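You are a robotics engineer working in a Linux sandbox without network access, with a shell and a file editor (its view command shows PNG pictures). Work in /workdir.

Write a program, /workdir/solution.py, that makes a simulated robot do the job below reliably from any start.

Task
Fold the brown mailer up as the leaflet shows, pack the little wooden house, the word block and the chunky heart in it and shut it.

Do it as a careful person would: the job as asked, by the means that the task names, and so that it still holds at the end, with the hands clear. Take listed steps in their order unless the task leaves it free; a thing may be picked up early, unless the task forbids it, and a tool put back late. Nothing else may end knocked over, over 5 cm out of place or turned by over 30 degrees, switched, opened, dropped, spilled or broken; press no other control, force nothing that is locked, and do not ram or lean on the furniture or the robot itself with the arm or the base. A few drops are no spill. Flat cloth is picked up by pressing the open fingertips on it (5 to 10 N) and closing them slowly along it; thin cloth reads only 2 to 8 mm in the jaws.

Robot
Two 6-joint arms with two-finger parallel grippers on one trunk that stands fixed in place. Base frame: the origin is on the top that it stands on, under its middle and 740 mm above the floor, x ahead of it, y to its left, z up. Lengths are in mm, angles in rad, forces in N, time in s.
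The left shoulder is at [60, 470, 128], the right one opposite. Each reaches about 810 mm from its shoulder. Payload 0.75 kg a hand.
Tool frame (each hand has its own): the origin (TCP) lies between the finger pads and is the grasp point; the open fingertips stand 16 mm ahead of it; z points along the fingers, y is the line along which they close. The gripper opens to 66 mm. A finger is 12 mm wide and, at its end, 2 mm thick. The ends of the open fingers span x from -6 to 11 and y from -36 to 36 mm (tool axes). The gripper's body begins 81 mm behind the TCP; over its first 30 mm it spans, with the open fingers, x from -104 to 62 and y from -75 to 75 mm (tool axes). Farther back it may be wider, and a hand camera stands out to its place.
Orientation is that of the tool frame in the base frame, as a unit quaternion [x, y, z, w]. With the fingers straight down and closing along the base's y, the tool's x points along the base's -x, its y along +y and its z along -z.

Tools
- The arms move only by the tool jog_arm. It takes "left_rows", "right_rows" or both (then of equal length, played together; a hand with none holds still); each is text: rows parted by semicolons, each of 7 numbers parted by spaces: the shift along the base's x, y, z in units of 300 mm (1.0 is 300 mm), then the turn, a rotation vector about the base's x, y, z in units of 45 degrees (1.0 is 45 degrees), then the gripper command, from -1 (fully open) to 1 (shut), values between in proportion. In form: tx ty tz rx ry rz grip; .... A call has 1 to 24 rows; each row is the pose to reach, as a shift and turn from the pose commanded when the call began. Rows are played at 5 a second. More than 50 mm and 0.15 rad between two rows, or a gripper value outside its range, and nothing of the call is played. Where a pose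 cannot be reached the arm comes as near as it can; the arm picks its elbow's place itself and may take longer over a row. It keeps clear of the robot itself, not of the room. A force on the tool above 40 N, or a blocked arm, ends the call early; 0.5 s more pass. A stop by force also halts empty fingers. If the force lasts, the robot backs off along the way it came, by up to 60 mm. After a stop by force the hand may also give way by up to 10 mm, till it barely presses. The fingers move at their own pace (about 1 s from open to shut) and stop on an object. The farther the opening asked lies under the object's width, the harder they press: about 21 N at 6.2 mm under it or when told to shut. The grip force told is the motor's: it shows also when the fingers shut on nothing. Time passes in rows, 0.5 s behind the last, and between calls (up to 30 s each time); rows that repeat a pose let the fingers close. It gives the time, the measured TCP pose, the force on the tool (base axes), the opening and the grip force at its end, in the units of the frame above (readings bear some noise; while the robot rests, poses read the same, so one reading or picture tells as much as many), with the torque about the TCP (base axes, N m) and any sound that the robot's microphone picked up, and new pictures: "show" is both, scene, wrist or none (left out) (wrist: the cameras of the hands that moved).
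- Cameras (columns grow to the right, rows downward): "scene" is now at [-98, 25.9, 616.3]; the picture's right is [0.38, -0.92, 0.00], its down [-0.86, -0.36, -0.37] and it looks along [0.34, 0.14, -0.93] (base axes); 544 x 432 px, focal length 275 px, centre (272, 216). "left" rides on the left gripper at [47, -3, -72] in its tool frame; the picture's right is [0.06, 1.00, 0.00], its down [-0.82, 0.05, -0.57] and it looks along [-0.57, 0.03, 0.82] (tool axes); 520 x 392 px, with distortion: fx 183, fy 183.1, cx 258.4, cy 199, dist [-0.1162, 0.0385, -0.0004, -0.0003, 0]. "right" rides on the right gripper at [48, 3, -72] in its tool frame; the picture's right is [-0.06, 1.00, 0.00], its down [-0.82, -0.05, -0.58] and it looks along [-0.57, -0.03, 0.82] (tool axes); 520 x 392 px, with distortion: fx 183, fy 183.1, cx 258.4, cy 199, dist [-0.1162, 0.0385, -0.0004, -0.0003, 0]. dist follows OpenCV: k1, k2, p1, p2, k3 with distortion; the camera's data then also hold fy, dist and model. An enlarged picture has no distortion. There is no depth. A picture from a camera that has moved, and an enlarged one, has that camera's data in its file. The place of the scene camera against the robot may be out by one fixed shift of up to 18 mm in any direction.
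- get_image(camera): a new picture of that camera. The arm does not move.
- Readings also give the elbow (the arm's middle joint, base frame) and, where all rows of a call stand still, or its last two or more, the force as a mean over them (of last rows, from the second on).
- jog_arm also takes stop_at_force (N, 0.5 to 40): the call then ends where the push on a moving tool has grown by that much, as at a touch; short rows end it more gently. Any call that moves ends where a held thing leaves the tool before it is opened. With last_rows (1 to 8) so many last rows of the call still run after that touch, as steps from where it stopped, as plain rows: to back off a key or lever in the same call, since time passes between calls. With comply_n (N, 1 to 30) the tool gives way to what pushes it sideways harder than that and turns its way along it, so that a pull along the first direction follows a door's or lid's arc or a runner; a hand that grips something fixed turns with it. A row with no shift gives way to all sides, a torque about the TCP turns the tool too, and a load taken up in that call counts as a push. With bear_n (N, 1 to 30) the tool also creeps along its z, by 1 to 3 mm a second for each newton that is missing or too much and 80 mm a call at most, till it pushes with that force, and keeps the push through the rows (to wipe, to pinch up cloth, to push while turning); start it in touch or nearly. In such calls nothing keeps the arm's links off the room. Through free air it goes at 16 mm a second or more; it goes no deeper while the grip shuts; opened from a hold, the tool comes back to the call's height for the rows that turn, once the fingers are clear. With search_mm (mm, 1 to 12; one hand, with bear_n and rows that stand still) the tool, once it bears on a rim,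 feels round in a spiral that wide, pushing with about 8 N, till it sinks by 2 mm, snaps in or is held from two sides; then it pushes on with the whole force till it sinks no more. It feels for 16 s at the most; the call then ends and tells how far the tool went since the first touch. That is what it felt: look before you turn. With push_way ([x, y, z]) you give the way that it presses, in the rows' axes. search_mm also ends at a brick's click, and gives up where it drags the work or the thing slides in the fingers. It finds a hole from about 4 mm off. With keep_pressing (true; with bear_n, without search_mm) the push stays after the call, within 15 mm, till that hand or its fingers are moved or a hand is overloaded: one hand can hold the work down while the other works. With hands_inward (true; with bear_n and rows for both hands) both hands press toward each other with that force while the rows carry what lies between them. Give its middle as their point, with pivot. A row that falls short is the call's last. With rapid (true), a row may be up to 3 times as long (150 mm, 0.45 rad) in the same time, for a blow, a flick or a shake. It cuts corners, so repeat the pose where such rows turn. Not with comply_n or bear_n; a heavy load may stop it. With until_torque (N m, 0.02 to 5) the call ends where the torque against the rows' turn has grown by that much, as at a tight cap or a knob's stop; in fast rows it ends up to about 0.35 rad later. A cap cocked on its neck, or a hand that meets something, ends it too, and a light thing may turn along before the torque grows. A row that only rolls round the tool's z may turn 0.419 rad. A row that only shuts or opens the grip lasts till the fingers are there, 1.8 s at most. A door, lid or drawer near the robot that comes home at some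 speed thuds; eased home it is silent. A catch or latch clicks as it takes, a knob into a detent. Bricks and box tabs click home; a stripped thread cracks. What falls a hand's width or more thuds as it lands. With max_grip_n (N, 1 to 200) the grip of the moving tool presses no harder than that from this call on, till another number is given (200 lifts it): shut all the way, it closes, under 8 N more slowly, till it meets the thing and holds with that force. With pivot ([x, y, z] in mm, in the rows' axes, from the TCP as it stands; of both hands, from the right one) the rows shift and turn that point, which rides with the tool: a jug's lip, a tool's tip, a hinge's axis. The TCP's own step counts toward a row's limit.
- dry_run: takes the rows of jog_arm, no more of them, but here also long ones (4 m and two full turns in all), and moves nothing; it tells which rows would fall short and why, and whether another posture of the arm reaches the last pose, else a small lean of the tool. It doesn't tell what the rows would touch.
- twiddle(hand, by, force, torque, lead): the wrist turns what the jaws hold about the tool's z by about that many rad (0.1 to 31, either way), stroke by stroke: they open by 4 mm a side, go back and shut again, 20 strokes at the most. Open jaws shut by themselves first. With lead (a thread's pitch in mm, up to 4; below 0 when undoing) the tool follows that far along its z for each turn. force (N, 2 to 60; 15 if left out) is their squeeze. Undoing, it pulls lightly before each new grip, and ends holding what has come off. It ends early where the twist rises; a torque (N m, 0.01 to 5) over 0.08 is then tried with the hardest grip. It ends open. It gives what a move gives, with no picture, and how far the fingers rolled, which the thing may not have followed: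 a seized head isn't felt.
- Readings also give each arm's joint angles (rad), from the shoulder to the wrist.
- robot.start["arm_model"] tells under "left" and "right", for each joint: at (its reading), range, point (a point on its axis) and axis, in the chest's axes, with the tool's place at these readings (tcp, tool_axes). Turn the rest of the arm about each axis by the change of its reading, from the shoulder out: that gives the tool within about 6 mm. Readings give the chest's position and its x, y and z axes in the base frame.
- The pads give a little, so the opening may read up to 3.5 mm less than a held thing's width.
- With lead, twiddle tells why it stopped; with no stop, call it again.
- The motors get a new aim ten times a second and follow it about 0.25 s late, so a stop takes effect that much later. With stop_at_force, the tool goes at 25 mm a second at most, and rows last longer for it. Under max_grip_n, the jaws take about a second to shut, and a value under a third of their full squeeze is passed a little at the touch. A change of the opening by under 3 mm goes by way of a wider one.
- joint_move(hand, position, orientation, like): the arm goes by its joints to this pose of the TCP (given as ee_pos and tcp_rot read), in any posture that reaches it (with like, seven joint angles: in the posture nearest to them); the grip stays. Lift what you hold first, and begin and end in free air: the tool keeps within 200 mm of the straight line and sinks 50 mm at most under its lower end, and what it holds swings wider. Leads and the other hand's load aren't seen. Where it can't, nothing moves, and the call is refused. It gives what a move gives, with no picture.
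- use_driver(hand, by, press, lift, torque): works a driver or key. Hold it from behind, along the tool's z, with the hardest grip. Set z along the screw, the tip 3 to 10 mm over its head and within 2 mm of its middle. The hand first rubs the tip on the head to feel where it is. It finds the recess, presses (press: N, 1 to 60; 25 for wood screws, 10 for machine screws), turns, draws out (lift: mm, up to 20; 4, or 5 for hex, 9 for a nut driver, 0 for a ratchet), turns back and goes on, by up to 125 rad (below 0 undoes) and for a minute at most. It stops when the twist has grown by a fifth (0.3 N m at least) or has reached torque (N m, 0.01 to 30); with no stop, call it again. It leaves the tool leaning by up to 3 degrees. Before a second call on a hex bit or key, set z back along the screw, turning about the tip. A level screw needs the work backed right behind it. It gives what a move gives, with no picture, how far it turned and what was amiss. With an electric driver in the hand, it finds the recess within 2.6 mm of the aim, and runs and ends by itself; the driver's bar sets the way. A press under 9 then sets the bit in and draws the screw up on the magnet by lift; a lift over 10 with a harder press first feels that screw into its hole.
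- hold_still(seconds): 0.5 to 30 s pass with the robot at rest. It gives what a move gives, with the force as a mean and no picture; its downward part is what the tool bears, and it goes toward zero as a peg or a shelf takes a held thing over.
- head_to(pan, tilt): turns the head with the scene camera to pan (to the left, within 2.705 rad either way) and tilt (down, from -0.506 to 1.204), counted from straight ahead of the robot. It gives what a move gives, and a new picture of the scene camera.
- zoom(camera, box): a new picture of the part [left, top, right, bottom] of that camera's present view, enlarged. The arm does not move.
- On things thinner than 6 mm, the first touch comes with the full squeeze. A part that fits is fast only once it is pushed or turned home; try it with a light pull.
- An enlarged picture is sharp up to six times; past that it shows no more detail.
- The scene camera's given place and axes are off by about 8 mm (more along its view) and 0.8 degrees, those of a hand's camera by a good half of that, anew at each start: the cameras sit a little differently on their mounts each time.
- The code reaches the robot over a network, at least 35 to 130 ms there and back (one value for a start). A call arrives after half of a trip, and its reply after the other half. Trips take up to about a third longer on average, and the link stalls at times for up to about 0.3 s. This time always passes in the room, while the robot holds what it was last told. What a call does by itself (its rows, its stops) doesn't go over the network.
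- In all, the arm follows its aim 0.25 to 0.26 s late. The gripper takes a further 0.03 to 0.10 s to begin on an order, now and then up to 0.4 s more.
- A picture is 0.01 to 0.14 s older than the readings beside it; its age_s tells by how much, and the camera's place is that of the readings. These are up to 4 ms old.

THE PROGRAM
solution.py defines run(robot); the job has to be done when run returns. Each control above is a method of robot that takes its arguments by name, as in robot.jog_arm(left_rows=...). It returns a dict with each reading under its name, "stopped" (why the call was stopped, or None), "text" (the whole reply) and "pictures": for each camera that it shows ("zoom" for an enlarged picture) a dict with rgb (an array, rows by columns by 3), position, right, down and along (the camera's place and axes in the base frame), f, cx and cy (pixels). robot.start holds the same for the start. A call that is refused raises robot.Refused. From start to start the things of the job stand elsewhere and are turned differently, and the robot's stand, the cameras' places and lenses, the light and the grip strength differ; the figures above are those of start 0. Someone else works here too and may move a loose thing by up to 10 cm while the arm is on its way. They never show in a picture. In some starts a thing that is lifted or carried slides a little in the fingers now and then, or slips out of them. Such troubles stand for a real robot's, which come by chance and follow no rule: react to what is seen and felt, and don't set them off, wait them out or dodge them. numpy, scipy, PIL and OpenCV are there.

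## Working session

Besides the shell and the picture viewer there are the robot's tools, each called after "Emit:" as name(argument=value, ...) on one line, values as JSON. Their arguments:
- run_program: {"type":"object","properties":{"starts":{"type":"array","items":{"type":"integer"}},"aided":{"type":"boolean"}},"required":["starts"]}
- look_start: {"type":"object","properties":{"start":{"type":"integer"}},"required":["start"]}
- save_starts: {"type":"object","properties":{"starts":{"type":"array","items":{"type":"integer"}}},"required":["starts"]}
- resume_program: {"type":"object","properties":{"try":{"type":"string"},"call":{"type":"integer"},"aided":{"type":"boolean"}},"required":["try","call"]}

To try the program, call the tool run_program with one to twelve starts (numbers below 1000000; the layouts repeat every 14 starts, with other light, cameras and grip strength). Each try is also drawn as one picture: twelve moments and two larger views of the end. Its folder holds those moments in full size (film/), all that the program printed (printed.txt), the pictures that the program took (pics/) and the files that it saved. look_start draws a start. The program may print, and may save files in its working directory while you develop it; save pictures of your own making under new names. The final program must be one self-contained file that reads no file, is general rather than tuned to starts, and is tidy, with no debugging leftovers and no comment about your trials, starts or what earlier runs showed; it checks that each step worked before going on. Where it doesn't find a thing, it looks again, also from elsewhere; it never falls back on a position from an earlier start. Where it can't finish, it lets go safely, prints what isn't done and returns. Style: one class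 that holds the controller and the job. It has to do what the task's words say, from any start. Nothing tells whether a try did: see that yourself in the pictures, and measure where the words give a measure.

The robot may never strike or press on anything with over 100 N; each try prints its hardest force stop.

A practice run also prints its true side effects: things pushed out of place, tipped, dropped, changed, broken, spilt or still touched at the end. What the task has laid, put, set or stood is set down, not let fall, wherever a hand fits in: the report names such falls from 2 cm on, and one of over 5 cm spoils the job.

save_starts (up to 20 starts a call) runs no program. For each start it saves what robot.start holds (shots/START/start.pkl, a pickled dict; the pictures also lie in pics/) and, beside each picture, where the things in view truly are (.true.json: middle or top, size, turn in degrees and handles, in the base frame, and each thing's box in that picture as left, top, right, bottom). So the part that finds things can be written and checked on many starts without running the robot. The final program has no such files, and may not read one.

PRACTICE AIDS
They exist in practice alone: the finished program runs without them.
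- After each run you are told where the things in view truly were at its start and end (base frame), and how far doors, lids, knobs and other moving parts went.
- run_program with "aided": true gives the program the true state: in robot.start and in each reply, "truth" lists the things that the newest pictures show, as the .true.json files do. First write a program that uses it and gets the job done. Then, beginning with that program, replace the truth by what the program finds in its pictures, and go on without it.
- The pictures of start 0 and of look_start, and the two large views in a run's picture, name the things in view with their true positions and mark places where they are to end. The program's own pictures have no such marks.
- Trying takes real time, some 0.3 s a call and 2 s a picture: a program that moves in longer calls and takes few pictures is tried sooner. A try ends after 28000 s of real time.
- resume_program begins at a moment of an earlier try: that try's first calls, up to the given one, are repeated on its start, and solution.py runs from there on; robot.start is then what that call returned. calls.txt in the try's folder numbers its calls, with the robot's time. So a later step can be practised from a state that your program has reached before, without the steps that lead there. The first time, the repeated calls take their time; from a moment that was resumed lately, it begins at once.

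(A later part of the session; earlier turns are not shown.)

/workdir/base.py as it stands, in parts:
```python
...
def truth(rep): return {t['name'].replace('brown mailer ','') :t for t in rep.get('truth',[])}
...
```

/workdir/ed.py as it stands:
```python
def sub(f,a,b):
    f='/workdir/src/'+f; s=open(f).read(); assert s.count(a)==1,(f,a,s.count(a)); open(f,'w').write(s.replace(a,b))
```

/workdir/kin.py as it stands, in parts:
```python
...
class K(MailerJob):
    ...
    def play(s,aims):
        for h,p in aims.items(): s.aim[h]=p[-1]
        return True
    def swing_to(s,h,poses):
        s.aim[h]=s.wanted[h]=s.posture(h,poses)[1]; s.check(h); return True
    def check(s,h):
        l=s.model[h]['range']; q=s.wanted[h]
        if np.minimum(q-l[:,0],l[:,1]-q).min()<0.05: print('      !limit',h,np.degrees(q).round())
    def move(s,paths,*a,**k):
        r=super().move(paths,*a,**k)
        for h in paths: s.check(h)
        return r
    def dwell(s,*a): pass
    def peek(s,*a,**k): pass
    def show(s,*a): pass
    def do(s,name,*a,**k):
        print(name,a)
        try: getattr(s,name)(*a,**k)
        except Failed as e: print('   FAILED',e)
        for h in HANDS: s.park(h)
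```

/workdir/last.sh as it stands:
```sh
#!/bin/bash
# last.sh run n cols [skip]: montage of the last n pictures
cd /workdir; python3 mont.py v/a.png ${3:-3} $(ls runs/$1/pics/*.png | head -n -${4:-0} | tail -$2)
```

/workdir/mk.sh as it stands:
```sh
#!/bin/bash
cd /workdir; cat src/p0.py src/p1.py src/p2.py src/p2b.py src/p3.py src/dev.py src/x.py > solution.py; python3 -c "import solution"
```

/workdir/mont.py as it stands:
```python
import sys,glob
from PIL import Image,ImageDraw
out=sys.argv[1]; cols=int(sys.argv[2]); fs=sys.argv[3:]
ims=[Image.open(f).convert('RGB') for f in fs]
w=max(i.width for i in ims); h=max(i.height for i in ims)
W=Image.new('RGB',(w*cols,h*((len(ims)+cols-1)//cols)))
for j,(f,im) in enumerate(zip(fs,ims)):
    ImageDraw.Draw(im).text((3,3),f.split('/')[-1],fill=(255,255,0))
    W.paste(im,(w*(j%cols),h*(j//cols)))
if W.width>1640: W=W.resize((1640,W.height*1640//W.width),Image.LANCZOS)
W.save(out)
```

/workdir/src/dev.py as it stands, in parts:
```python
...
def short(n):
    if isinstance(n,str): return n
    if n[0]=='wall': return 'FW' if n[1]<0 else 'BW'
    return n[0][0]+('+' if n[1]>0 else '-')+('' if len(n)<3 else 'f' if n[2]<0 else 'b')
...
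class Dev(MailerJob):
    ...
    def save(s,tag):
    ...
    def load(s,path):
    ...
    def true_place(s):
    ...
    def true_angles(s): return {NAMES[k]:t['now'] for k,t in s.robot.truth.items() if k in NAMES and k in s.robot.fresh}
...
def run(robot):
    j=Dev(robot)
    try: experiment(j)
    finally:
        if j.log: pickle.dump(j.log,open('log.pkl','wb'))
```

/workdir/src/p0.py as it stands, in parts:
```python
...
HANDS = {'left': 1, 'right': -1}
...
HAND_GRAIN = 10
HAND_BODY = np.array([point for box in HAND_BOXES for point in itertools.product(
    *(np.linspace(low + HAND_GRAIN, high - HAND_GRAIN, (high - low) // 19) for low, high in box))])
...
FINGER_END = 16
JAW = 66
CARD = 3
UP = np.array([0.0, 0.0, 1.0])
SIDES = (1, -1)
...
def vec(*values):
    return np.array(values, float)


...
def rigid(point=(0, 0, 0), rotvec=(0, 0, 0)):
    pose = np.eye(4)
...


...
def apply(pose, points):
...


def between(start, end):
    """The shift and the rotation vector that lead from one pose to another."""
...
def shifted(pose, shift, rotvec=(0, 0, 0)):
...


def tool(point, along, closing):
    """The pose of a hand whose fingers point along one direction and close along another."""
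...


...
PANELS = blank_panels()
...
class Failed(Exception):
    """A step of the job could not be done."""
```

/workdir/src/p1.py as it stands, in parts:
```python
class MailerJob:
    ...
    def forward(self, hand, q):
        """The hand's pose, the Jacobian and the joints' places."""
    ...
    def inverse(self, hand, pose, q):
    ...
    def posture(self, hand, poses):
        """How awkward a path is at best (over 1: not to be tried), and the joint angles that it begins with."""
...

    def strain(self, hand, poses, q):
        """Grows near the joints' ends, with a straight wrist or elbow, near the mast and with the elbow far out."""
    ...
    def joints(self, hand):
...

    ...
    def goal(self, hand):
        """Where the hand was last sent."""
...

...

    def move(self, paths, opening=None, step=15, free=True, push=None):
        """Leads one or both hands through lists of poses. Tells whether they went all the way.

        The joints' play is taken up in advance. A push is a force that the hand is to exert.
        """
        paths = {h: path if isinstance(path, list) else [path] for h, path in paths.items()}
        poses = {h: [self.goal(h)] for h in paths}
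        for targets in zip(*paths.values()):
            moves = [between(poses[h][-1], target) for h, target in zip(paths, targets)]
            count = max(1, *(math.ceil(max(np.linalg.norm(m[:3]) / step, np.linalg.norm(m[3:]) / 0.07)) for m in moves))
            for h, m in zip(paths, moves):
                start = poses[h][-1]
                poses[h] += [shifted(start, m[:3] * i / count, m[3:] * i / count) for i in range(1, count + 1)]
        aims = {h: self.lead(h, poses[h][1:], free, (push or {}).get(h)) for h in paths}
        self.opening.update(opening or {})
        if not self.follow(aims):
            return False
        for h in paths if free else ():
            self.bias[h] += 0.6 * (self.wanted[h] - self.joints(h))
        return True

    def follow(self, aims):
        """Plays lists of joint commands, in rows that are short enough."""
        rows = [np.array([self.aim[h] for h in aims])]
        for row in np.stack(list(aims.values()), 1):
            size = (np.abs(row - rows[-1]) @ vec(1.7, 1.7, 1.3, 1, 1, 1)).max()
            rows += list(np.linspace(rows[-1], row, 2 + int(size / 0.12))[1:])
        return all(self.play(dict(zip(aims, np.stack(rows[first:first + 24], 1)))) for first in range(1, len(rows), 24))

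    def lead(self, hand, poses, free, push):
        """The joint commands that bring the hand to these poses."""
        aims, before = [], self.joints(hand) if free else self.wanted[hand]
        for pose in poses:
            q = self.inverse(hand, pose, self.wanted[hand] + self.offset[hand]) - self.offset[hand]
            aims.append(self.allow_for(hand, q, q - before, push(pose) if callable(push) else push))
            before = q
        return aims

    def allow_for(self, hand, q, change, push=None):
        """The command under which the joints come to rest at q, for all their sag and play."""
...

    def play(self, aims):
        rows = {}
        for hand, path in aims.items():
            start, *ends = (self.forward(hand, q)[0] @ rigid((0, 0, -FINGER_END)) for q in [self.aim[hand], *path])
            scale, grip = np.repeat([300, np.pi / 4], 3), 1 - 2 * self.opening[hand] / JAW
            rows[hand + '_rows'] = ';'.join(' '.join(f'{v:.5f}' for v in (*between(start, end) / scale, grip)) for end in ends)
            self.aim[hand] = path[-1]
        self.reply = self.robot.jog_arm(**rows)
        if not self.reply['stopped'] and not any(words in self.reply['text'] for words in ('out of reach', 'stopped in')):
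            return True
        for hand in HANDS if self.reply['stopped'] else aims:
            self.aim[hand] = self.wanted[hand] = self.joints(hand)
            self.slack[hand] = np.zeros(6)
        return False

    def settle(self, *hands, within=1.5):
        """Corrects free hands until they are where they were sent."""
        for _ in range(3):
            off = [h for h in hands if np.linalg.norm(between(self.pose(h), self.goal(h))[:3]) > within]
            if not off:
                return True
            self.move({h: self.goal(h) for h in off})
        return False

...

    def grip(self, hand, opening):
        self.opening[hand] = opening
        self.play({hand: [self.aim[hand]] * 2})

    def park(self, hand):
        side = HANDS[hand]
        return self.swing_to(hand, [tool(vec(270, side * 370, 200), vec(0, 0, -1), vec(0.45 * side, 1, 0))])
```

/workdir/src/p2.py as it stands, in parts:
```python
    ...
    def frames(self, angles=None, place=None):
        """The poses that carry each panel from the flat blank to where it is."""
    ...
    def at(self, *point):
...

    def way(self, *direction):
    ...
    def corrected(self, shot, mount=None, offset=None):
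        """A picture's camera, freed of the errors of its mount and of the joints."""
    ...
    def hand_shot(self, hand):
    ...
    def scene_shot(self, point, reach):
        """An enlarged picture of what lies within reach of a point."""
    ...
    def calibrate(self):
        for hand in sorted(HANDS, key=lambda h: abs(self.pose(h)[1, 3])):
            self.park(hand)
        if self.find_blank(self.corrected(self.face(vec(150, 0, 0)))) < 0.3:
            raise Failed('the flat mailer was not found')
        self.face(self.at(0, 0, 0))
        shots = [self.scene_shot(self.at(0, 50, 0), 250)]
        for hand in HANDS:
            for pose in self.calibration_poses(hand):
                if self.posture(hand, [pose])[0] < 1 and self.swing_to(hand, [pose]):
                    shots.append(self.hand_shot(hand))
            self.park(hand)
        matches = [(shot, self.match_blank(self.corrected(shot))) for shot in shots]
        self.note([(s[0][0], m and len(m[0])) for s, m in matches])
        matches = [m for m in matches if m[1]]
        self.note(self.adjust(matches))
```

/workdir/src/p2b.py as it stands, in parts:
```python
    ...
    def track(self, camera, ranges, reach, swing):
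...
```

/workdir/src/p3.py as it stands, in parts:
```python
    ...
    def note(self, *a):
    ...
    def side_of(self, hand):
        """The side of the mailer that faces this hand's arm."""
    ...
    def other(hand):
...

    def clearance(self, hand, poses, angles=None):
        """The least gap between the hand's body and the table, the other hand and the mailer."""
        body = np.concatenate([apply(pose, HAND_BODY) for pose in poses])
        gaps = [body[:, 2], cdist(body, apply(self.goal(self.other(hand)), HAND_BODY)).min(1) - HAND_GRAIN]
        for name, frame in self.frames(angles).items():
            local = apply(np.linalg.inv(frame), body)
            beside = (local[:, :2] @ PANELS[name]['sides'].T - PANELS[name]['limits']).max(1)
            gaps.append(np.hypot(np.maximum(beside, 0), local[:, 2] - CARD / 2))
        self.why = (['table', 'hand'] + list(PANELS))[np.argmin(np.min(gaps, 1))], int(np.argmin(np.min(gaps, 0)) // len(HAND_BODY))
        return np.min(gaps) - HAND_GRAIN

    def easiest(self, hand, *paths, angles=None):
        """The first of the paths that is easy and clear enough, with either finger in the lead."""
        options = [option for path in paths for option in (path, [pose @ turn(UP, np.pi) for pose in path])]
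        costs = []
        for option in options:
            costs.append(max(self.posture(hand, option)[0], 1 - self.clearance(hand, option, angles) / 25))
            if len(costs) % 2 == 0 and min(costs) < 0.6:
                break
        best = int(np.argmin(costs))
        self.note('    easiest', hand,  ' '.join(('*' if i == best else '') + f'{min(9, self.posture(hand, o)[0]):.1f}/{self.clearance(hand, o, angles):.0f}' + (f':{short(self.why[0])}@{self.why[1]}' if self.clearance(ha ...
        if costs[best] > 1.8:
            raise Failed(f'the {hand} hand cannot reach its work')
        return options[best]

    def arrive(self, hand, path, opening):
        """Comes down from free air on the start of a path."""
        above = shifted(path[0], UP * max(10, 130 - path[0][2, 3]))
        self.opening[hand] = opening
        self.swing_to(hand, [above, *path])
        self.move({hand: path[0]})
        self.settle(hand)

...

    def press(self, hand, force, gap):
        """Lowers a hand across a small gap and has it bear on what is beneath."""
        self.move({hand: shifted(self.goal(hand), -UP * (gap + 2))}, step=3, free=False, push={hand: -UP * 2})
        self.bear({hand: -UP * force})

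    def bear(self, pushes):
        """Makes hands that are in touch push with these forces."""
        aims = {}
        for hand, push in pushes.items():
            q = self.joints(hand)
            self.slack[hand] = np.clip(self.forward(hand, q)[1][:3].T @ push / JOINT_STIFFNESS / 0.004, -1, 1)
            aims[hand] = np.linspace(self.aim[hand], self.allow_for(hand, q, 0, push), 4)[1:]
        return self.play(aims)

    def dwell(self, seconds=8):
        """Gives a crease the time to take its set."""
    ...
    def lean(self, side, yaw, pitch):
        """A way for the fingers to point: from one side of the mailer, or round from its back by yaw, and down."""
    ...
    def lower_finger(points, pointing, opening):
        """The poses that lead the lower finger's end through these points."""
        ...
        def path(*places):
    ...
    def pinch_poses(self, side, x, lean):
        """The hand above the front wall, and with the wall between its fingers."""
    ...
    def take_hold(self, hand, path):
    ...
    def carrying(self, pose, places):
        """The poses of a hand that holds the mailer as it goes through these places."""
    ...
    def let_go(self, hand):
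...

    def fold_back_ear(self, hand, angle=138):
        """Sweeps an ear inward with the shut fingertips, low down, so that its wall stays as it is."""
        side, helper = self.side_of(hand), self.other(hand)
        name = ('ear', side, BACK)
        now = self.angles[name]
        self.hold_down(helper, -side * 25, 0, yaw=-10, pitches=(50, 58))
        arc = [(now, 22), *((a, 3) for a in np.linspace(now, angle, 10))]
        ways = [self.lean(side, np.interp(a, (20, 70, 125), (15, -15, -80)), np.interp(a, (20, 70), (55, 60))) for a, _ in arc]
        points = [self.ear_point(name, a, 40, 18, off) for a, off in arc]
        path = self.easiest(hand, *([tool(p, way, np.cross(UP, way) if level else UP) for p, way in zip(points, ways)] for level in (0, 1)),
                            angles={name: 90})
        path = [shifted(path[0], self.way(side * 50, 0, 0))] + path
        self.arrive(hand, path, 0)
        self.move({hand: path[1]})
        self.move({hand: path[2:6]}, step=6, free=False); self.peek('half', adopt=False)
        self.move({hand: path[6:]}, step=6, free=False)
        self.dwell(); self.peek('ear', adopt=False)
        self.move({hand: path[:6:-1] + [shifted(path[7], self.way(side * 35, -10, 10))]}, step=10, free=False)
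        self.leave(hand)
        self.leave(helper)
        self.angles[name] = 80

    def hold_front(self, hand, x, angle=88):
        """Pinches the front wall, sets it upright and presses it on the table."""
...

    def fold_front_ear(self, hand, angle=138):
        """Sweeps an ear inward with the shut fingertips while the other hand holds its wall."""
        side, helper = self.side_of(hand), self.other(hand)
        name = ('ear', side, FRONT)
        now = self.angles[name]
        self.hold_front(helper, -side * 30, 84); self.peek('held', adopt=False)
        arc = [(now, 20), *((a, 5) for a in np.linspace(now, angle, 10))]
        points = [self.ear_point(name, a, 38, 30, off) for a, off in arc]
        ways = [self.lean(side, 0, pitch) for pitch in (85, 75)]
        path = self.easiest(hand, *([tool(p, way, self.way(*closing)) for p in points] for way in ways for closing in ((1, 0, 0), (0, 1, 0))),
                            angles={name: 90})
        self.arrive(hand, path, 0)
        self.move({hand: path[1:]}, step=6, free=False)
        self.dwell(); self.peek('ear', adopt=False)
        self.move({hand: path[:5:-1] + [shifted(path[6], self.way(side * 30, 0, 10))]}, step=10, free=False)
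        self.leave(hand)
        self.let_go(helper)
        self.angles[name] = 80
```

View /workdir/v/a.png

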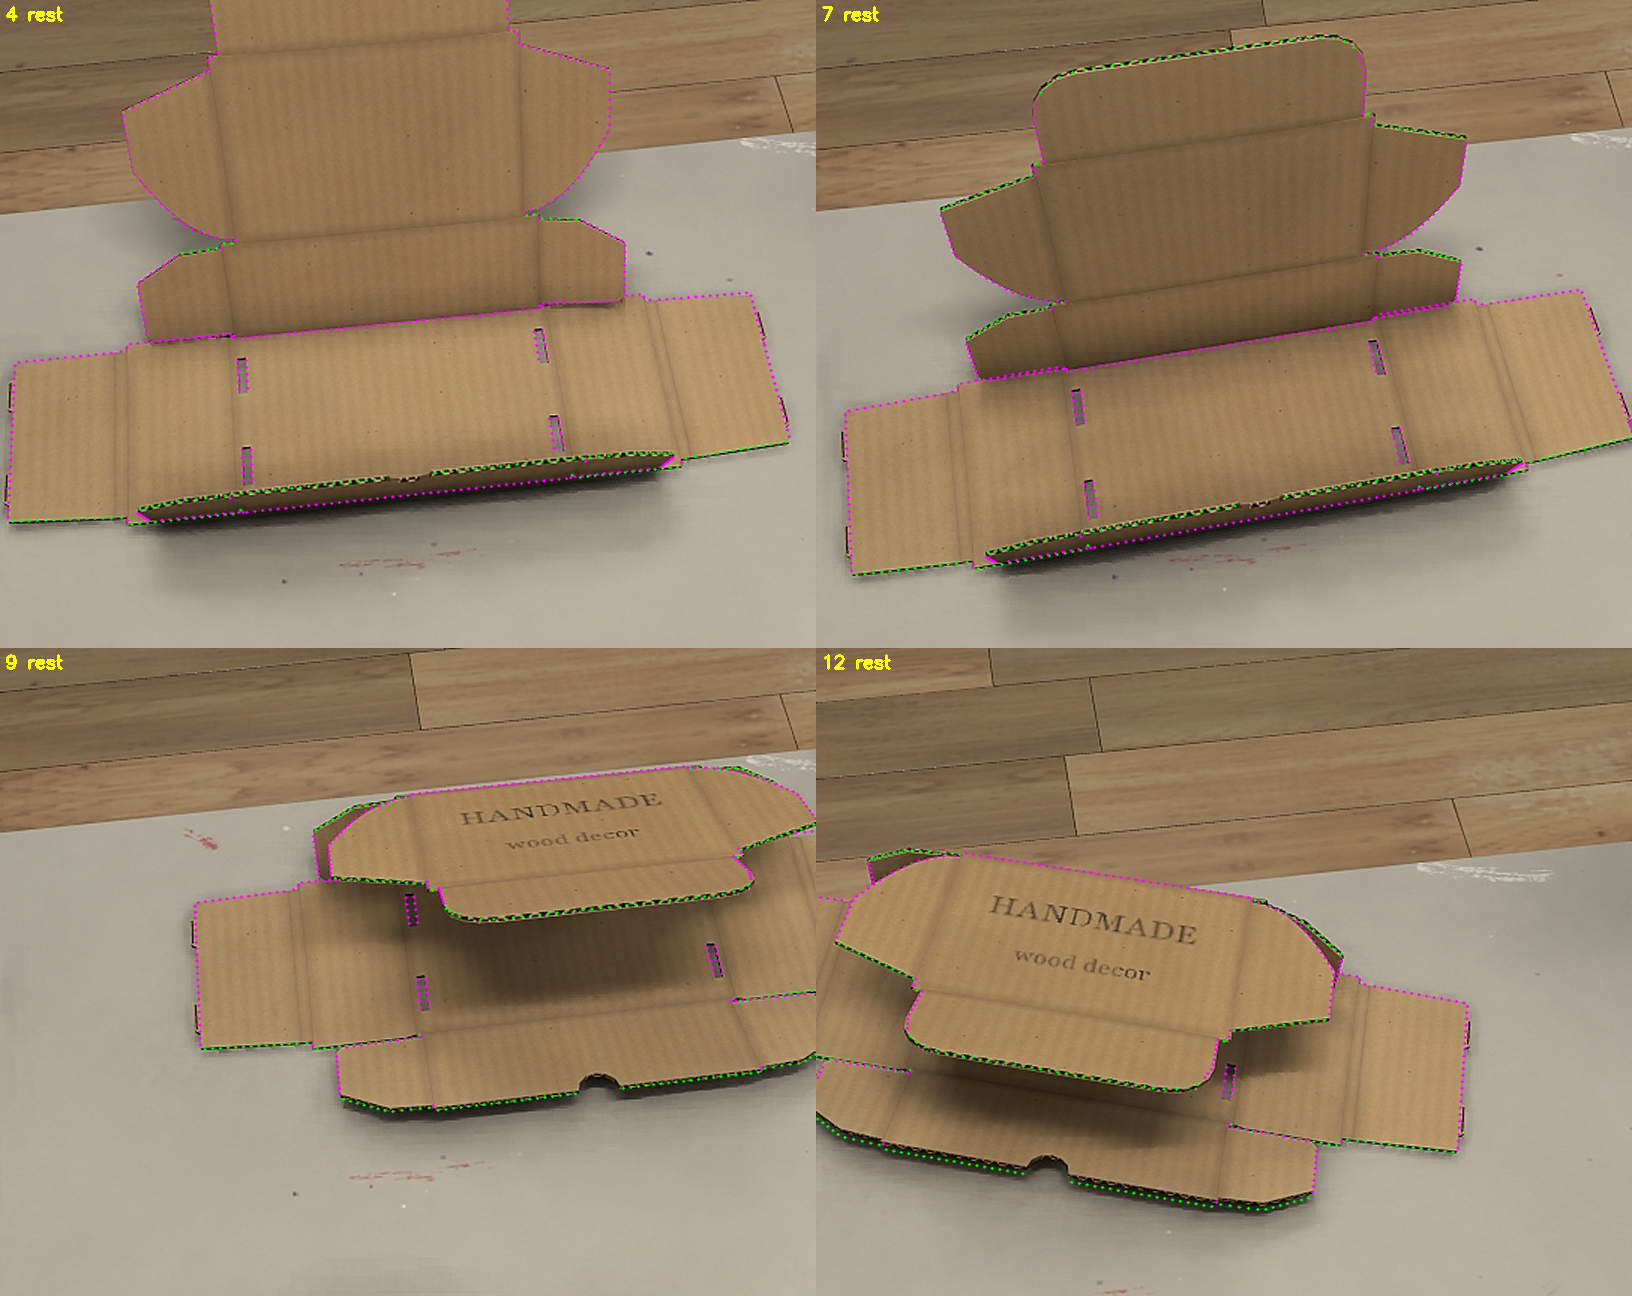

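```bash
cd /workdir && cat > e_.py <<'EOF'
from ed import sub
import re
def cut(f,a,b,new):
    s=open('src/'+f).read(); i=s.index(a); k=s.index(b,i) if b else len(s); open('src/'+f,'w').write(s[:i]+new+s[k:])
sub('p1.py','''"""Leads one or both hands through lists of poses. Tells whether they went all the way.''','''"""Leads one or both hands through lists of poses.''')
sub('p1.py','''        if not self.follow(aims):
            return False
        for h in paths if free else ():
            self.bias[h] += 0.6 * (self.wanted[h] - self.joints(h))
        return True
''','''        self.follow(aims)
        for h in paths if free else ():
            self.bias[h] += 0.6 * (self.wanted[h] - self.joints(h))
''')
sub('p1.py','''        return all(self.play(dict(zip(aims, np.stack(rows[first:first + 24], 1)))) for first in range(1, len(rows), 24))''',
'''        for first in range(1, len(rows), 24):
            self.play(dict(zip(aims, np.stack(rows[first:first + 24], 1))))''')
cut('p1.py',"        self.reply = self.robot.jog_arm(**rows)","    def settle(",'''        self.reply = self.robot.jog_arm(**rows)
        self.check_stop(aims)

    def check_stop(self, hands):
        """After a stop the robot's command is the measured pose again, and the step is over."""
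        if self.reply['stopped'] or any(words in self.reply['text'] for words in ('out of reach', 'stopped in')):
            for hand in HANDS if self.reply['stopped'] else hands:
                self.aim[hand] = self.wanted[hand] = self.joints(hand)
                self.slack[hand] = np.zeros(6)
            raise Failed(self.reply['stopped'] or 'a pose was out of reach')

''')
cut('p1.py',"    def settle(","    def grip(",'''    def settle(self, hand, within=1.5):
        """Corrects a free hand until it is where it was sent."""
        for _ in range(3):
            if np.linalg.norm(between(self.pose(hand), self.goal(hand))[:3]) > within:
                self.move({hand: self.goal(hand)})

    def swing_to(self, hand, q):
        """Takes a hand through free air by its joints."""
        q, before = q - self.offset[hand], self.wanted[hand]
        self.bias[hand] = np.zeros(6)
        aim = self.allow_for(hand, q, q - before)
        if min(aim[4] * np.sign(before[4]), abs(before[4])) > 0.2:
            self.follow({hand: [aim]})
            return
        target = self.forward(hand, aim)[0] @ rigid((0, 0, -FINGER_END))
        rotvec = between(np.eye(4), target)[3:]
        angle = np.linalg.norm(rotvec)
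        try:
            self.reply = self.robot.joint_move(
                hand=hand, position=target[:3, 3].tolist(), like=np.insert(aim, 2, 0).tolist(),
                orientation=[*(rotvec / angle * math.sin(angle / 2)).tolist(), math.cos(angle / 2)])
        except self.robot.Refused as refusal:
            self.wanted[hand] = before
            raise Failed(f'the {hand} arm could not swing round') from refusal
        self.aim[hand] = aim
        self.check_stop([hand])

''')
cut('p1.py',"    def park(",None,'''    def parking(self, hand):
        side = HANDS[hand]
        return self.posture(hand, [tool(vec(270, side * 370, 200), vec(0, 0, -1), vec(0.45 * side, 1, 0))])[1]

    def park(self, hand):
        self.swing_to(hand, self.parking(hand))
''')
sub('p2.py',"""                if self.posture(hand, [pose])[0] < 1 and self.swing_to(hand, [pose]):
                    shots.append""","""                strain, q = self.posture(hand, [pose])
                if strain < 1:
                    self.swing_to(hand, q)
                    shots.append""")
cut('p3.py',"    def clearance(","    def easiest(",'''    def gaps(self, hand, poses, points, angles=None):
        """For each pose, the least gap between points of the hand and the table, the other hand and the mailer."""
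        body = np.concatenate([apply(pose, points) for pose in poses])
        gaps = [body[:, 2], cdist(body, apply(self.goal(self.other(hand)), HAND_BODY)).min(1) - HAND_GRAIN]
        for name, frame in self.frames(angles).items():
            local = apply(np.linalg.inv(frame), body)
            beside = (local[:, :2] @ PANELS[name]['sides'].T - PANELS[name]['limits']).max(1)
            gaps.append(np.hypot(np.maximum(beside, 0), local[:, 2] - CARD / 2))
        self.why = (['table', 'hand'] + list(PANELS))[np.argmin(np.min(gaps, 1))], int(np.argmin(np.min(gaps, 0)) // len(points))
        return np.min(gaps, 0).reshape(len(poses), -1).min(1) - HAND_GRAIN

    def clearance(self, hand, poses, angles=None):
        return self.gaps(hand, poses, HAND_BODY, angles).min()

''')
cut('p3.py',"    def arrive(","    def press(",'''    def route(self, hand, near, far):
        """Between joint angles at the work and others in free air: the pose at which to turn from straight to swinging."""
        side, start = self.side_of(hand), self.forward(hand, near)[0]
        fingers = [(0, way * self.opening[hand] / 2, z) for way in SIDES for z in (-10, -30, -50)]
        shifts = [UP * max(10, 130 - start[2, 3]), UP * 20 - start[:3, 2] * 110, *(self.way(side * x, y, z) for x, y, z in (
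            (40, -40, 100), (110, 0, 90), (130, -50, 60), (130, 60, 70), (190, 0, 60), (60, -70, 130), (0, 0, 190)))]
        choices = []
        for shift in shifts:
            straight = [shifted(start, shift * t) for t in np.linspace(0, 1, 9)]
            q = near
            for pose in straight:
                q = self.inverse(hand, pose, q)
            poses = straight + [self.forward(hand, joints)[0] for joints in np.linspace(q, far, 16)]
            leeway = [max(0, 30 - 0.5 * np.linalg.norm(pose[:3, 3] - start[:3, 3])) for pose in poses]
            gap = (self.gaps(hand, poses, np.vstack([HAND_BODY, fingers])) + leeway).min()
            choices.append((max(self.strain(hand, straight, near) ** 2, 1 - gap / 40), q, gap, self.why))
            if choices[-1][0] < 0.5:
                break
        best = min(choices, key=lambda choice: choice[0])
        if best[0] > 0.7: self.note('    route', hand, ' '.join(f'{min(9, c[0]):.2f}/{c[2]:.0f}:{short(c[3][0])}@{c[3][1]}' for c in choices))
        return best[1]

    def arrive(self, hand, path, opening):
        """Brings a hand from free air to the start of a path."""
        self.opening[hand] = opening
        self.swing_to(hand, self.route(hand, self.posture(hand, path)[1], self.wanted[hand] + self.offset[hand]))
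        self.move({hand: path[0]})
        self.settle(hand)

    def leave(self, hand):
        """Takes a hand from its work and parks it."""
        q = self.route(hand, self.wanted[hand] + self.offset[hand], self.parking(hand))
        self.move({hand: self.forward(hand, q)[0]}, free=False)
        self.park(hand)

''')
sub('p3.py',"        return self.play(aims)","        self.play(aims)")
sub('p3.py',"def fold_back_ear(self, hand, angle=138)","def fold_back_ear(self, hand, angle=143)")
sub('p3.py',"def fold_front_ear(self, hand, angle=138)","def fold_front_ear(self, hand, angle=143)")
s=open('src/p2b.py').read()
s+='''
    def look(self, *changed, reach=12, swing=0.07):
        """Takes a picture and follows the mailer in it. The creases named may be far from where they are thought to be."""
        camera = self.corrected(self.scene_shot(self.at(0, 25, 50), 195))
        ranges = {name: (max(-5, self.angles[name] - 45), self.angles[name] + 35) for name in changed}
        self.share = self.track(camera, ranges, reach, swing)
        return camera
'''
open('src/p2b.py','w').write(s)
cut('dev.py',"    def peek(","    def show(",'''    def peek(s,tag='',*changed,adopt=True,hands=(),**kw):
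        s.robot.fresh=[]; before=(s.place.copy(),dict(s.angles)); extra=[s.corrected(s.hand_shot(h)) for h in hands]
        if adopt: cam=s.look(*changed,**kw)
        else: cam=s.corrected(s.scene_shot(s.at(0,25,50),195))
        P=s.gauge@s.true_place(); e=between(before[0],P); A=s.true_angles(); t=s.robot.truth['brown mailer']
        f=lambda A,lim:' '.join(f'{short(k)}={v:.0f}' for k,v in sorted(A.items(),key=lambda kv:short(kv[0])) if abs(v)>lim)
        line=f"#{s.robot.n} {tag}: moved {(s.place[:3,:3].T@e[:3])[:2]} {np.degrees(e[5]):.1f}"+(f" tilt{t['tilt']}" if t['tilt'] else '')
        if adopt:
            e=between(P,s.place); line+=f" SEEN {s.share:.2f} {f(s.angles,3.5)} | ERR {e[:2]} {np.degrees(e[5]):.1f} {f({k:s.angles[k]-v for k,v in A.items()},3.5)}"
        else: line+=' TRUE '+f(A,2.5)
        print(line)
        s.log.append((tag,extra+[cam],P,A,before,(s.place.copy(),dict(s.angles)) if adopt else None,changed))
''')
sub('dev.py',"    finally:","    except Failed as e: print('FAILED',e); j.peek('failed',adopt=False); j.show(*HANDS)\n    finally:")
s=open('kin.py').read()
s=s.replace("""    def swing_to(s,h,poses):
        s.aim[h]=s.wanted[h]=s.posture(h,poses)[1]; s.check(h); return True""","""    def swing_to(s,h,q):
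        s.aim[h]=s.wanted[h]=q; s.check(h)""")
open('kin.py','w').write(s)
s=open('ed.py').read()
if 'def cut' not in s: open('ed.py','a').write('''
def cut(f,a,b,new):
    s=open('/workdir/src/'+f).read(); i=s.index(a); k=s.index(b,i) if b else len(s); open('/workdir/src/'+f,'w').write(s[:i]+new+s[k:])
''')
EOF
python3 e_.py; ./mk.sh; cat > t.py <<'EOF'
from kin import *
import time
for x,y in ((215,-40),):
    print('=====',x,y)
    j=K(x,y,FW=77); t=time.time()
    j.do('raise_back','right'); j.angles[('wall',1)]=55; j.do('bend_back','right'); j.angles[('wall',1)]=81
    for h in HANDS: j.do('fold_back_ear',h)
    for h in HANDS: j.do('fold_front_ear',h)
    print(time.time()-t)
EOF
python3 t.py
```

```text
===== 215 -40
raise_back ('right',)
    easiest right *0.2/27 0.2/-5:table@9
    easiest left *0.5/24 0.7/24
    easiest left 1.3/3:e-f@0 1.3/-8:w-@0 1.3/-9:w-@0 1.3/-9:w-@0 *0.5/8:lid@0 0.5/-9:w-@0 0.4/-8:w-@0 1.2/-8:w-@0
bend_back ('right',)
    easiest left *0.5/23 0.5/23
    easiest right 0.8/23 0.8/23 *0.4/23 0.4/23
fold_back_ear ('left',)
    easiest right 0.9/-4:w+@0 0.9/20 0.9/7:w+@0 0.9/7:w+@0 0.6/-4:w+@0 *0.6/20 0.6/6:w+@0 0.6/6:w+@0
    easiest left 9.0/6:hand@10 9.0/10 *0.5/6:w-@1 9.0/5:w-@1
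fold_back_ear ('right',)
    easiest left 1.0/8:e-b@0 1.0/-4:w-@0 1.0/7:w-@0 1.1/7:w-@0 *0.5/17 0.5/-4:w-@0
    easiest right 9.0/10 9.0/6:hand@10 *0.7/6:w+@1 9.0/8:w+@0
fold_front_ear ('left',)
    easiest right 9.0/28 0.6/17 9.0/37 *0.3/31
    easiest left 0.4/2:hand@10 0.2/-9:lid@8 0.2/-1:hand@10 0.8/13 0.3/2:hand@10 0.2/-9:w-@9 0.2/-0:hand@10 *0.5/18
fold_front_ear ('right',)
    easiest left *0.4/17 0.7/28
    easiest right 0.2/8:hand@10 0.2/-9:lid@8 *0.6/18 9.0/-1:hand@10
3.762094259262085
```

```bash
cd /workdir && cat > src/x.py <<'EOF'
BW,FW=('wall',1),('wall',-1)
def experiment(j):
    j.load('032_start2/back'); self=j; j.peek('start',BW)
    j.fold_back_ear('right'); j.peek('rest',BW,('ear',1,1))
    j.fold_back_ear('left'); j.peek('rest',BW,('ear',-1,1)); j.save('bears')
    j.fold_front_ear('right'); j.peek('rest',FW,('ear',1,-1))
    j.fold_front_ear('left'); j.peek('rest',FW,('ear',-1,-1)); j.save('ears')
EOF
./mk.sh
```

```text
(no output)
```

Emit:
resume_program(try="032_start2", call=169, aided=true)

```text
start 2: the program ran to its end; ended at 785 s after 118 calls; force stops 0; side effects: none; picture: runs/033_start2/film.png
truly, at the start (base frame, mm): brown mailer middle [222.0, -42.0, 2.0], turned 91.0 degrees; little wooden house middle [217.0, 343.0, 13.0], turned -102.0 degrees; brown mailer inside top [218.0, -42.0, 3.0], turned 91.0 degrees; word block middle [209.0, 264.0, 13.0], turned 169.0 degrees; chunky heart middle [225.0, 424.0, 13.0], turned -178.0 degrees; brown mailer front wall middle [303.0, -41.0, 2.0], turned to 0.0 degrees (shut 90.0, open 0.0); brown mailer right front ear middle [300.0, 70.0, 2.0], turned to -0.0 degrees (shut 90.0, open 0.0); brown mailer right outer wall middle [221.0, 78.0, 2.0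], turned to -0.0 degrees (shut 90.0, open 0.0); brown mailer right wall top middle [220.0, 110.0, 2.0], turned to 0.0 degrees (shut 90.0, open 0.0); brown mailer right inner wall middle [220.0, 141.0, 2.0], turned to 0.0 degrees (shut 90.0, open 0.0); brown mailer left front ear middle [303.0, -151.0, 2.0], turned to -0.0 degrees (shut 90.0, open 0.0); brown mailer back wall middle [141.0, -43.0, 2.0], turned to -0.0 degrees (shut 90.0, open 0.0); brown mailer right back ear middle [141.0, 68.0, 2.0], turned to 0.0 degrees (shut 90.0, open 0.0); brown mailer left outer wall middle [224.0, -161.0, 2.0], turned to -0.0 degrees (shut 90.0, open 0.0); brown mailer left wall top middle [224.0, -193.0, 2.0], turned to 0.0 degrees (shut 90.0, open 0.0); brown mailer left back ear middle [144.0, -153.0, 2.0], turned to 0.0 degrees (shut 90.0, open 0.0)
truly, at the end (base frame, mm): brown mailer middle [203.0, -27.0, 2.0], turned -87.0 degrees; little wooden house middle [217.0, 343.0, 13.0], turned -102.0 degrees; brown mailer inside top [207.0, -27.0, 3.0], turned -87.0 degrees; word block middle [209.0, 264.0, 13.0], turned 169.0 degrees; chunky heart middle [225.0, 424.0, 13.0], turned -178.0 degrees; order tray middle [217.0, 343.0, 8.0], turned 174.0 degrees; brown mailer right lid wing middle [292.0, -122.0, 106.0], turned to 1.0 degrees (shut 90.0, open 0.0); brown mailer right inner wall middle [214.0, -210.0, 2.0], turned to 0.6 degrees (shut 90.0, open 0.0); brown mailer right wall top middle [212.0, -178.0, 2.0], turned to 0.8 degrees (shut 90.0, open 0.0); brown mailer left inner wall middle [192.0, 155.0, 2.0], turned to 0.8 degrees (shut 90.0, open 0.0); brown mailer right back ear middle [247.0, -115.0, 34.0], turned to 82.0 degrees (shut 90.0, open 0.0); brown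 mailer left lid wing middle [282.0, 78.0, 105.0], turned to -4.8 degrees (shut 90.0, open 0.0); brown mailer right outer wall middle [210.0, -147.0, 2.0], turned to 0.0 degrees (shut 90.0, open 0.0); brown mailer right front ear middle [172.0, -117.0, 33.0], turned to 88.9 degrees (shut 90.0, open 0.0); brown mailer left wall top middle [194.0, 124.0, 2.0], turned to 0.7 degrees (shut 90.0, open 0.0); brown mailer tuck flap middle [307.0, -21.0, 178.0], turned to 0.0 degrees (shut 90.0, open 0.0)
truly, parts that move: brown mailer front wall turns from 90 (shut) to 0 (open) degrees: 0 at the start, 0 to 88.6 on the way, 77.2 at the end; brown mailer right front ear turns from 90 (shut) to 0 (open) degrees: -0 at the start, -0 to 151.6 on the way, 88.9 at the end; brown mailer right outer wall turns from 90 (shut) to 0 (open) degrees: -0 at the start, -0 to 0.6 on the way, 0 at the end; brown mailer right wall top turns from 90 (shut) to 0 (open) degrees: 0 at the start, 0 to 1.2 on the way, 0.8 at the end; brown mailer right inner wall turns from 90 (shut) to 0 (open) degrees: 0 at the start, 0 to 0.8 on the way, 0.6 at the end; brown mailer left front ear turns from 90 (shut) to 0 (open) degrees: -0 at the start, -0 to 149.1 on the way, 88.3 at the end; brown mailer back wall turns from 90 (shut) to 0 (open) degrees: -0 at the start, -0.2 to 139.6 on the way, 73.5 at the end; brown mailer right back ear turns from 90 (shut) to 0 (open) degrees: 0 at the start, -7.2 to 139.2 on the way, 82 at the end
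#170 start: moved [0. 0.] 0.0 SEEN 0.93 BW=81 FW=76 w-=-4 | ERR [-0.2 -0.6] 0.2 
    easiest left 2.0/21 1.9/-5:w-@0 1.9/7:w-@0 2.0/7:w-@0 *0.5/20 0.5/-5:w-@0
    easiest right 9.0/10:w+@1 9.0/6:hand@10 *0.7/5:w+@1 9.0/9:w+@1
#183 half: moved [-2.4 -0.5] -0.1 TRUE BW=85 FW=76 e+b=46
#189 ear: moved [-2.8 -0.7] -0.1 TRUE BW=74 FW=76 e+b=139
#200 rest: moved [-5.7 -1.5] -0.2 SEEN 0.94 BW=74 FW=76 e+b=82 | ERR [0.4 0.2] 0.3 
    easiest right 0.9/-8:w+@0 0.9/8:e+b@0 0.9/7:e+b@0 0.9/7:e+b@0 0.6/-9:w+@0 0.6/14 *0.6/16 0.6/16
    easiest left 9.0/6:hand@10 9.0/12 *0.6/8:w-@0 9.0/5:w-@0
#217 half: moved [-1.   0.1] 0.1 TRUE BW=79 FW=76 e+b=82 e-b=51 w-=-5
#222 ear: moved [-0.8 -0.1] -0.1 TRUE BW=74 FW=76 e+b=82 e-b=140 w-=-5
#231 rest: moved [ 0.2 -0.4] -0.3 SEEN 0.95 BW=75 FW=75 e+b=82 e-b=83 w-=-4 | ERR [ 0.1 -0.6] 0.1 
== saved bears call 231 t 627.5
    easiest left *0.8/17 3.6/28 1.3/31 3.7/37 1.9/43 3.8/44
#244 held: moved [-1.7  1.3] 0.1 TRUE BW=74 FW=83 e+b=82 e-b=83 w-=-5
    easiest right 0.3/9:hand@10 0.2/5:w+@7 *0.6/34 9.0/-0:hand@10
#250 ear: moved [-3.2  4.5] 1.0 TRUE BW=74 FW=84 e+b=82 e+f=150 e-b=83
#260 rest: moved [-2.4  4.1] 0.9 SEEN 0.94 BW=75 FW=76 e+b=82 e+f=90 e-b=83 w-=-4 | ERR [-0.1 -0.3] -0.1 
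    easiest right 9.0/28 0.6/17 9.0/37 *0.3/31
#269 held: moved [ 0.6 -0.4] 0.3 TRUE BW=74 FW=84 e+b=82 e+f=89 e-b=82
    easiest left 0.4/2:hand@10 0.3/2:hand@10 0.3/-1:hand@10 9.0/13 0.4/2:hand@10 *0.3/2:hand@10 0.2/-1:hand@10 2.4/31
#277 ear: moved [1.2 0.6] -0.4 TRUE BW=74 FW=84 e+b=82 e+f=89 e-b=82 e-f=149 w-=-5
#287 rest: moved [0.8 1. ] -0.9 SEEN 0.95 BW=74 FW=76 e+b=82 e+f=90 e-b=83 e-f=89 w-=-4 | ERR [ 0.  -0.3] 0.4 
== saved ears call 287 t 785.1
```

```bash
cd /workdir && ./last.sh 033_start2 1 1 && python3 -c "
import cv2; a=cv2.imread('/workdir/v/a.png'); cv2.imwrite('/workdir/v/a.png',cv2.resize(a,None,fx=2,fy=2,interpolation=cv2.INTER_CUBIC))"
```

```text
(no output)
```

View /workdir/v/a.png

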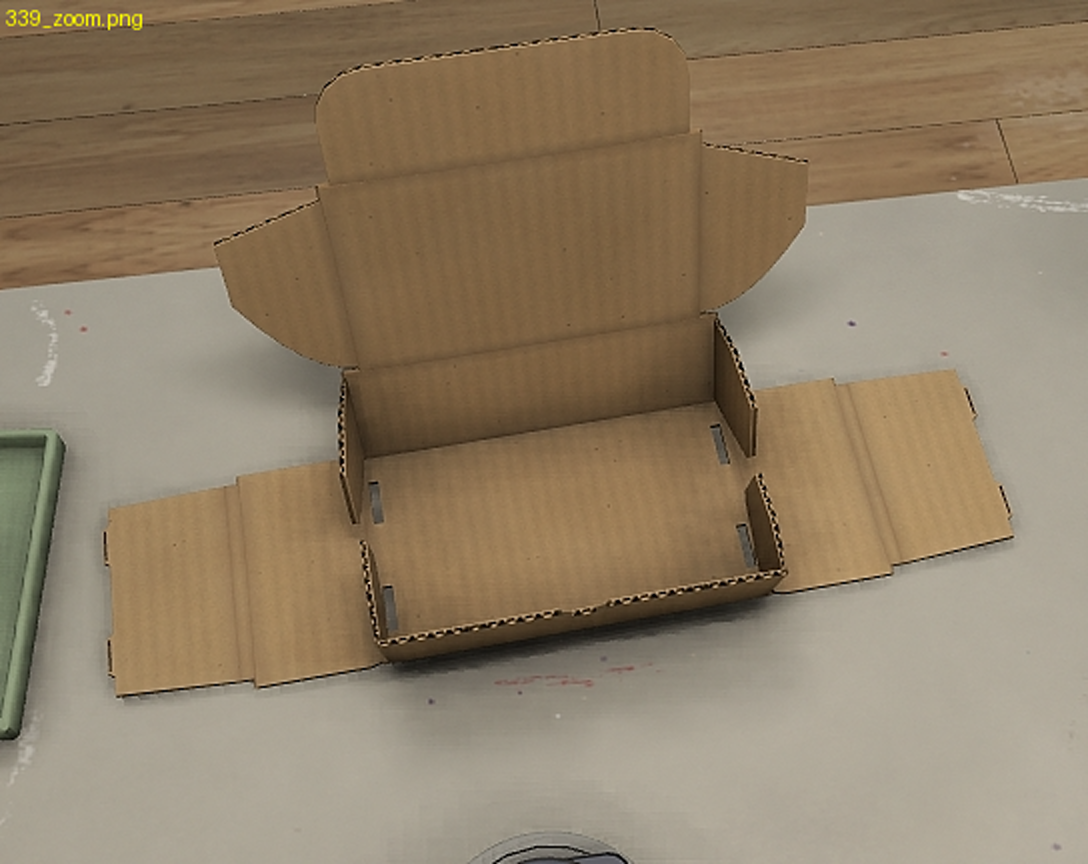

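```bash
cd /workdir && cat > e_.py <<'EOF'
from ed import sub,cut
cut('p1.py',"    def move(","    def lead(",'''    def move(self, hand, path, step=15, free=True, push=None, openings=None):
        """Leads a hand through a pose or a list of them, and its fingers through the openings.

        The joints' play is taken up in advance. A push is a force that the hand is to exert.
        """
        path = path if isinstance(path, list) else [path]
        poses, widths = [self.goal(hand)], [self.opening[hand]]
        for target, width in zip(path, widths * len(path) if openings is None else openings):
            start, change = poses[-1], between(poses[-1], target)
            count = max(1, math.ceil(max(np.linalg.norm(change[:3]) / step, np.linalg.norm(change[3:]) / 0.07)))
            poses += [shifted(start, change[:3] * i / count, change[3:] * i / count) for i in range(1, count + 1)]
            widths += list(np.linspace(widths[-1], width, count + 1)[1:])
        self.follow(hand, self.lead(hand, poses[1:], free, push), widths[1:])
        if free:
            self.bias[hand] += 0.6 * (self.wanted[hand] - self.joints(hand))

    def follow(self, hand, aims, openings):
        """Plays a list of joint commands, in rows that are short enough."""
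        rows = [np.r_[self.aim[hand], self.opening[hand]]]
        for row in np.column_stack([aims, openings]):
            size = np.abs(row - rows[-1]) @ vec(1.7, 1.7, 1.3, 1, 1, 1, 0)
            rows += list(np.linspace(rows[-1], row, 2 + int(size / 0.12))[1:])
        for first in range(1, len(rows), 24):
            self.play({hand: rows[first:first + 24]})

''')
cut('p1.py',"    def play(","        self.reply = self.robot.jog_arm",'''    def play(self, aims):
        """Plays one call. Each row holds a joint command and an opening."""
        rows, scale = {}, np.repeat([300, np.pi / 4], 3)
        for hand, path in aims.items():
            start, *ends = (self.forward(hand, q[:6])[0] @ rigid((0, 0, -FINGER_END)) for q in [self.aim[hand], *path])
            rows[hand + '_rows'] = ';'.join(' '.join(f'{v:.5f}' for v in (*between(start, end) / scale, 1 - 2 * q[6] / JAW))
                                            for end, q in zip(ends, path))
            self.aim[hand], self.opening[hand] = path[-1][:6], path[-1][6]
''')
sub('p1.py',"self.follow({hand: [aim]})","self.follow(hand, [aim], [self.opening[hand]])")
sub('p1.py',"""        self.opening[hand] = opening
        self.play({hand: [self.aim[hand]] * 2})""","""        self.play({hand: [np.r_[self.aim[hand], opening]] * 2})""")
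sub('p3.py',"aims[hand] = np.linspace(self.aim[hand], self.allow_for(hand, q, 0, push), 4)[1:]","aims[hand] = [np.r_[aim, self.opening[hand]] for aim in np.linspace(self.aim[hand], self.allow_for(hand, q, 0, push), 4)[1:]]")
import re
for f in ('p1.py','p3.py'):
    s=open('src/'+f).read(); out=''; i=0
    while True:
        m=re.search(r'(self\.move\(|push=)\{(hand|helper): ',s[i:])
        if not m: break
        a=i+m.end(); d=1; k=a
        while d: 
            d+={'{':1,'}':-1}.get(s[k],0); k+=1
        out+=s[i:i+m.start()]+m.group(1)+(m.group(2)+', ' if 'move' in m.group(1) else '')+s[a:k-1]; i=k
    open('src/'+f,'w').write(out+s[i:])
s=open('src/p3.py').read()
s+='''    def flap_point(self, side, outer, roll, reach, along, off=0):
        """A point on the face of the inner wall that began underneath, with the side flap rolled up so far."""
        name = ('inner', side)
        frame = self.frames({('outer', side): outer, ('top', side): roll / 2, name: roll / 2})[name]
        return apply(frame, PANELS[name]['crease'] + vec(side * reach, along, -CARD / 2 - off))

    def raise_side(self, hand):
        """One hand tilts the mailer, the other gets a finger under a side flap and curls it up."""
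        side, helper = self.side_of(hand), self.other(hand)
        stages = ((22, 12), (35, 22), (50, 35), (65, 47), (80, 62), (90, 76), (90, 90))
        paths = []
        for yaw in (0, 20, 35, 50):
            under = self.at(side * 190, 10, 16)
            points = [under + self.way(side * 40, 0, 0), under, *(self.flap_point(side, *stage, 34, -10) for stage in stages)]
            ways = [self.lean(side, yaw * share, pitch) for share, pitch in zip(np.linspace(1, 0, 9), np.linspace(38, 55, 9))]
            paths.append([self.lower_finger([point], way, 45)[0] for point, way in zip(points, ways)])
        path = self.easiest(hand, *paths)
        tilted = self.tilted(side, 7.5, 92 if self.angles['outer', -side] > 45 else 130)
        grasps = [self.pinch_poses(-side, -side * 30, lean) for lean in (30, 20, 10)]
        grasp = self.easiest(helper, *(g + self.carrying(g[1], [tilted]) for g in grasps))
        self.take_hold(helper, grasp)
        self.move(helper, grasp[2], step=6); self.peek('tilted', adopt=False)
        self.arrive(hand, path, 45)
        self.move(hand, path[1], step=10); self.peek('under', adopt=False)
        self.move(helper, grasp[1], step=6)
        self.press(helper, 10, 0); self.peek('down', adopt=False)
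        self.move(hand, path[2:6], step=8, free=False); self.peek('half', adopt=False)
        self.move(hand, path[6:], step=8, free=False)
        self.dwell(); self.peek('curled', adopt=False)
        self.move(hand, path[:3:-1] + [shifted(path[4], self.way(side * 25, 0, 0))], step=10, free=False)
        self.angles.update({('outer', side): 54, ('top', side): 25, ('inner', side): 25})
        self.leave(hand)
        self.let_go(helper)

    def lock_side(self, hand, along=-12):
        """One finger rolls the inner wall over and down, the other holds the outer wall up, and they pinch the two."""
        side, helper = self.side_of(hand), self.other(hand)
        outer, roll = self.angles['outer', side], self.angles['top', side] + self.angles['inner', side]
        self.hold_front(helper, -side * 45, 89); self.peek('held', adopt=False)
        pairs = []
        for angle, bend, off in ((outer, roll, 15), (outer, roll, 0), ((outer + 90) / 2, (roll + 70) / 2, 0)):
            upper = self.flap_point(side, angle, bend, 38, along, off)
            pairs.append((upper + self.way(side * 39, 0, -36), upper))
        for bend, height in ((70, 44), (90, 42), (110, 38), (130, 34), (150, 27), (165, 23), (180, 21)):
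            pairs.append((self.at(side * 93, along, height), self.flap_point(side, 90, bend, 38, along)))
        openings = [np.linalg.norm(upper - lower) for lower, upper in pairs]
        path = self.easiest(hand, [tool((lower + upper) / 2, np.cross(upper - lower, self.way(0, side, 0)), upper - lower)
                                   for lower, upper in pairs])
        self.arrive(hand, path, openings[0])
        for a, b in ((1, 4), (4, 6), (6, 8), (8, 10)):
            self.move(hand, path[a:b], step=4, free=False, openings=openings[a:b]); self.peek('roll', adopt=False); self.show(hand)
        self.grip(hand, 0); self.dwell(); self.peek('pinched', adopt=False); self.show(hand)

'''
open('src/p3.py','w').write(s)
s=open('kin.py').read().replace("s.aim[h]=p[-1]","s.aim[h]=p[-1][:6]; s.opening[h]=p[-1][6]").replace("""    def move(s,paths,*a,**k):
        r=super().move(paths,*a,**k)
        for h in paths: s.check(h)
        return r""","""    def move(s,h,*a,**k):
        super().move(h,*a,**k); s.check(h)""")
open('kin.py','w').write(s)
EOF
python3 e_.py; ./mk.sh; grep -n "push=\|move({" src/p3.py | cut -c1-170; cat > t.py <<'EOF'
from kin import *
for x,y in ((203,-27),(200,-60)):
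    print('=====',x,y)
    j=K(x,y,FW=77,BW=75,epb=82,emb=82,epf=89,emf=89)
    for h in HANDS:
        j.do('raise_side',h); j.do('lock_side',h); s=j.side_of(h); j.angles.update({('outer',s):90,('top',s):90,('inner',s):90})
EOF
python3 t.py
```

```text
83:        self.move(hand, shifted(self.goal(hand), -UP * (gap + 2)), step=3, free=False, push=-UP * 2)
123:    def scoop(self, hand, name, length, along, push=11, opening=36):
130:        self.move(hand, path[1], step=3, free=False, push=-UP * 3)
133:        self.move(hand, path[2], step=3, free=False, push=-out * 2 - UP * 4)
136:        self.move(hand, path[3:], step=3, free=False, push=lambda pose: push * unit(crease - pose[:3, 3]))
298:        self.move(hand, upright @ self.goal(hand), free=False, push=-UP * 8)
===== 203 -27
raise_side ('left',)
    easiest left *0.4/45 0.4/10:tuck@8
    easiest right 1.2/28 1.2/17 9.0/37 *0.4/31
lock_side ('left',)
    easiest right 9.0/28 *0.6/28
    easiest left 9.0/-4:i-@9 *0.5/-5:lid@9
raise_side ('right',)
    easiest right 0.4/10:tuck@8 *0.4/45
    easiest left 0.7/17 0.7/28 *0.3/29 0.6/37
    route right 0.96/42:i+@0 3.46/47:i+@0 9.00/47:i+@0 2.76/47:i+@0 6.01/47:i+@0 0.70/47:i+@0 1.85/47:i+@0 9.00/47:i+@0 3.50/47:i+@0
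lock_side ('right',)
    easiest left *0.4/28 0.5/28
    easiest right *0.4/-5:lid@9 9.0/-4:i+@9
===== 200 -60
raise_side ('left',)
    easiest left *0.5/45 0.4/10:tuck@8
    easiest right 1.4/28 1.4/17 9.0/37 *0.4/31
lock_side ('left',)
    easiest right 9.0/28 0.7/28 9.0/37 *0.3/31
    easiest left 3.1/-4:i-@9 *0.5/-5:lid@9
raise_side ('right',)
    easiest right 0.6/10:tuck@8 0.7/45 0.3/10:tuck@8 *0.4/45
    easiest left *0.6/17 0.6/28
lock_side ('right',)
    easiest left *0.4/28 0.4/28
    easiest right *0.7/-5:lid@9 9.0/-4:i+@9
```

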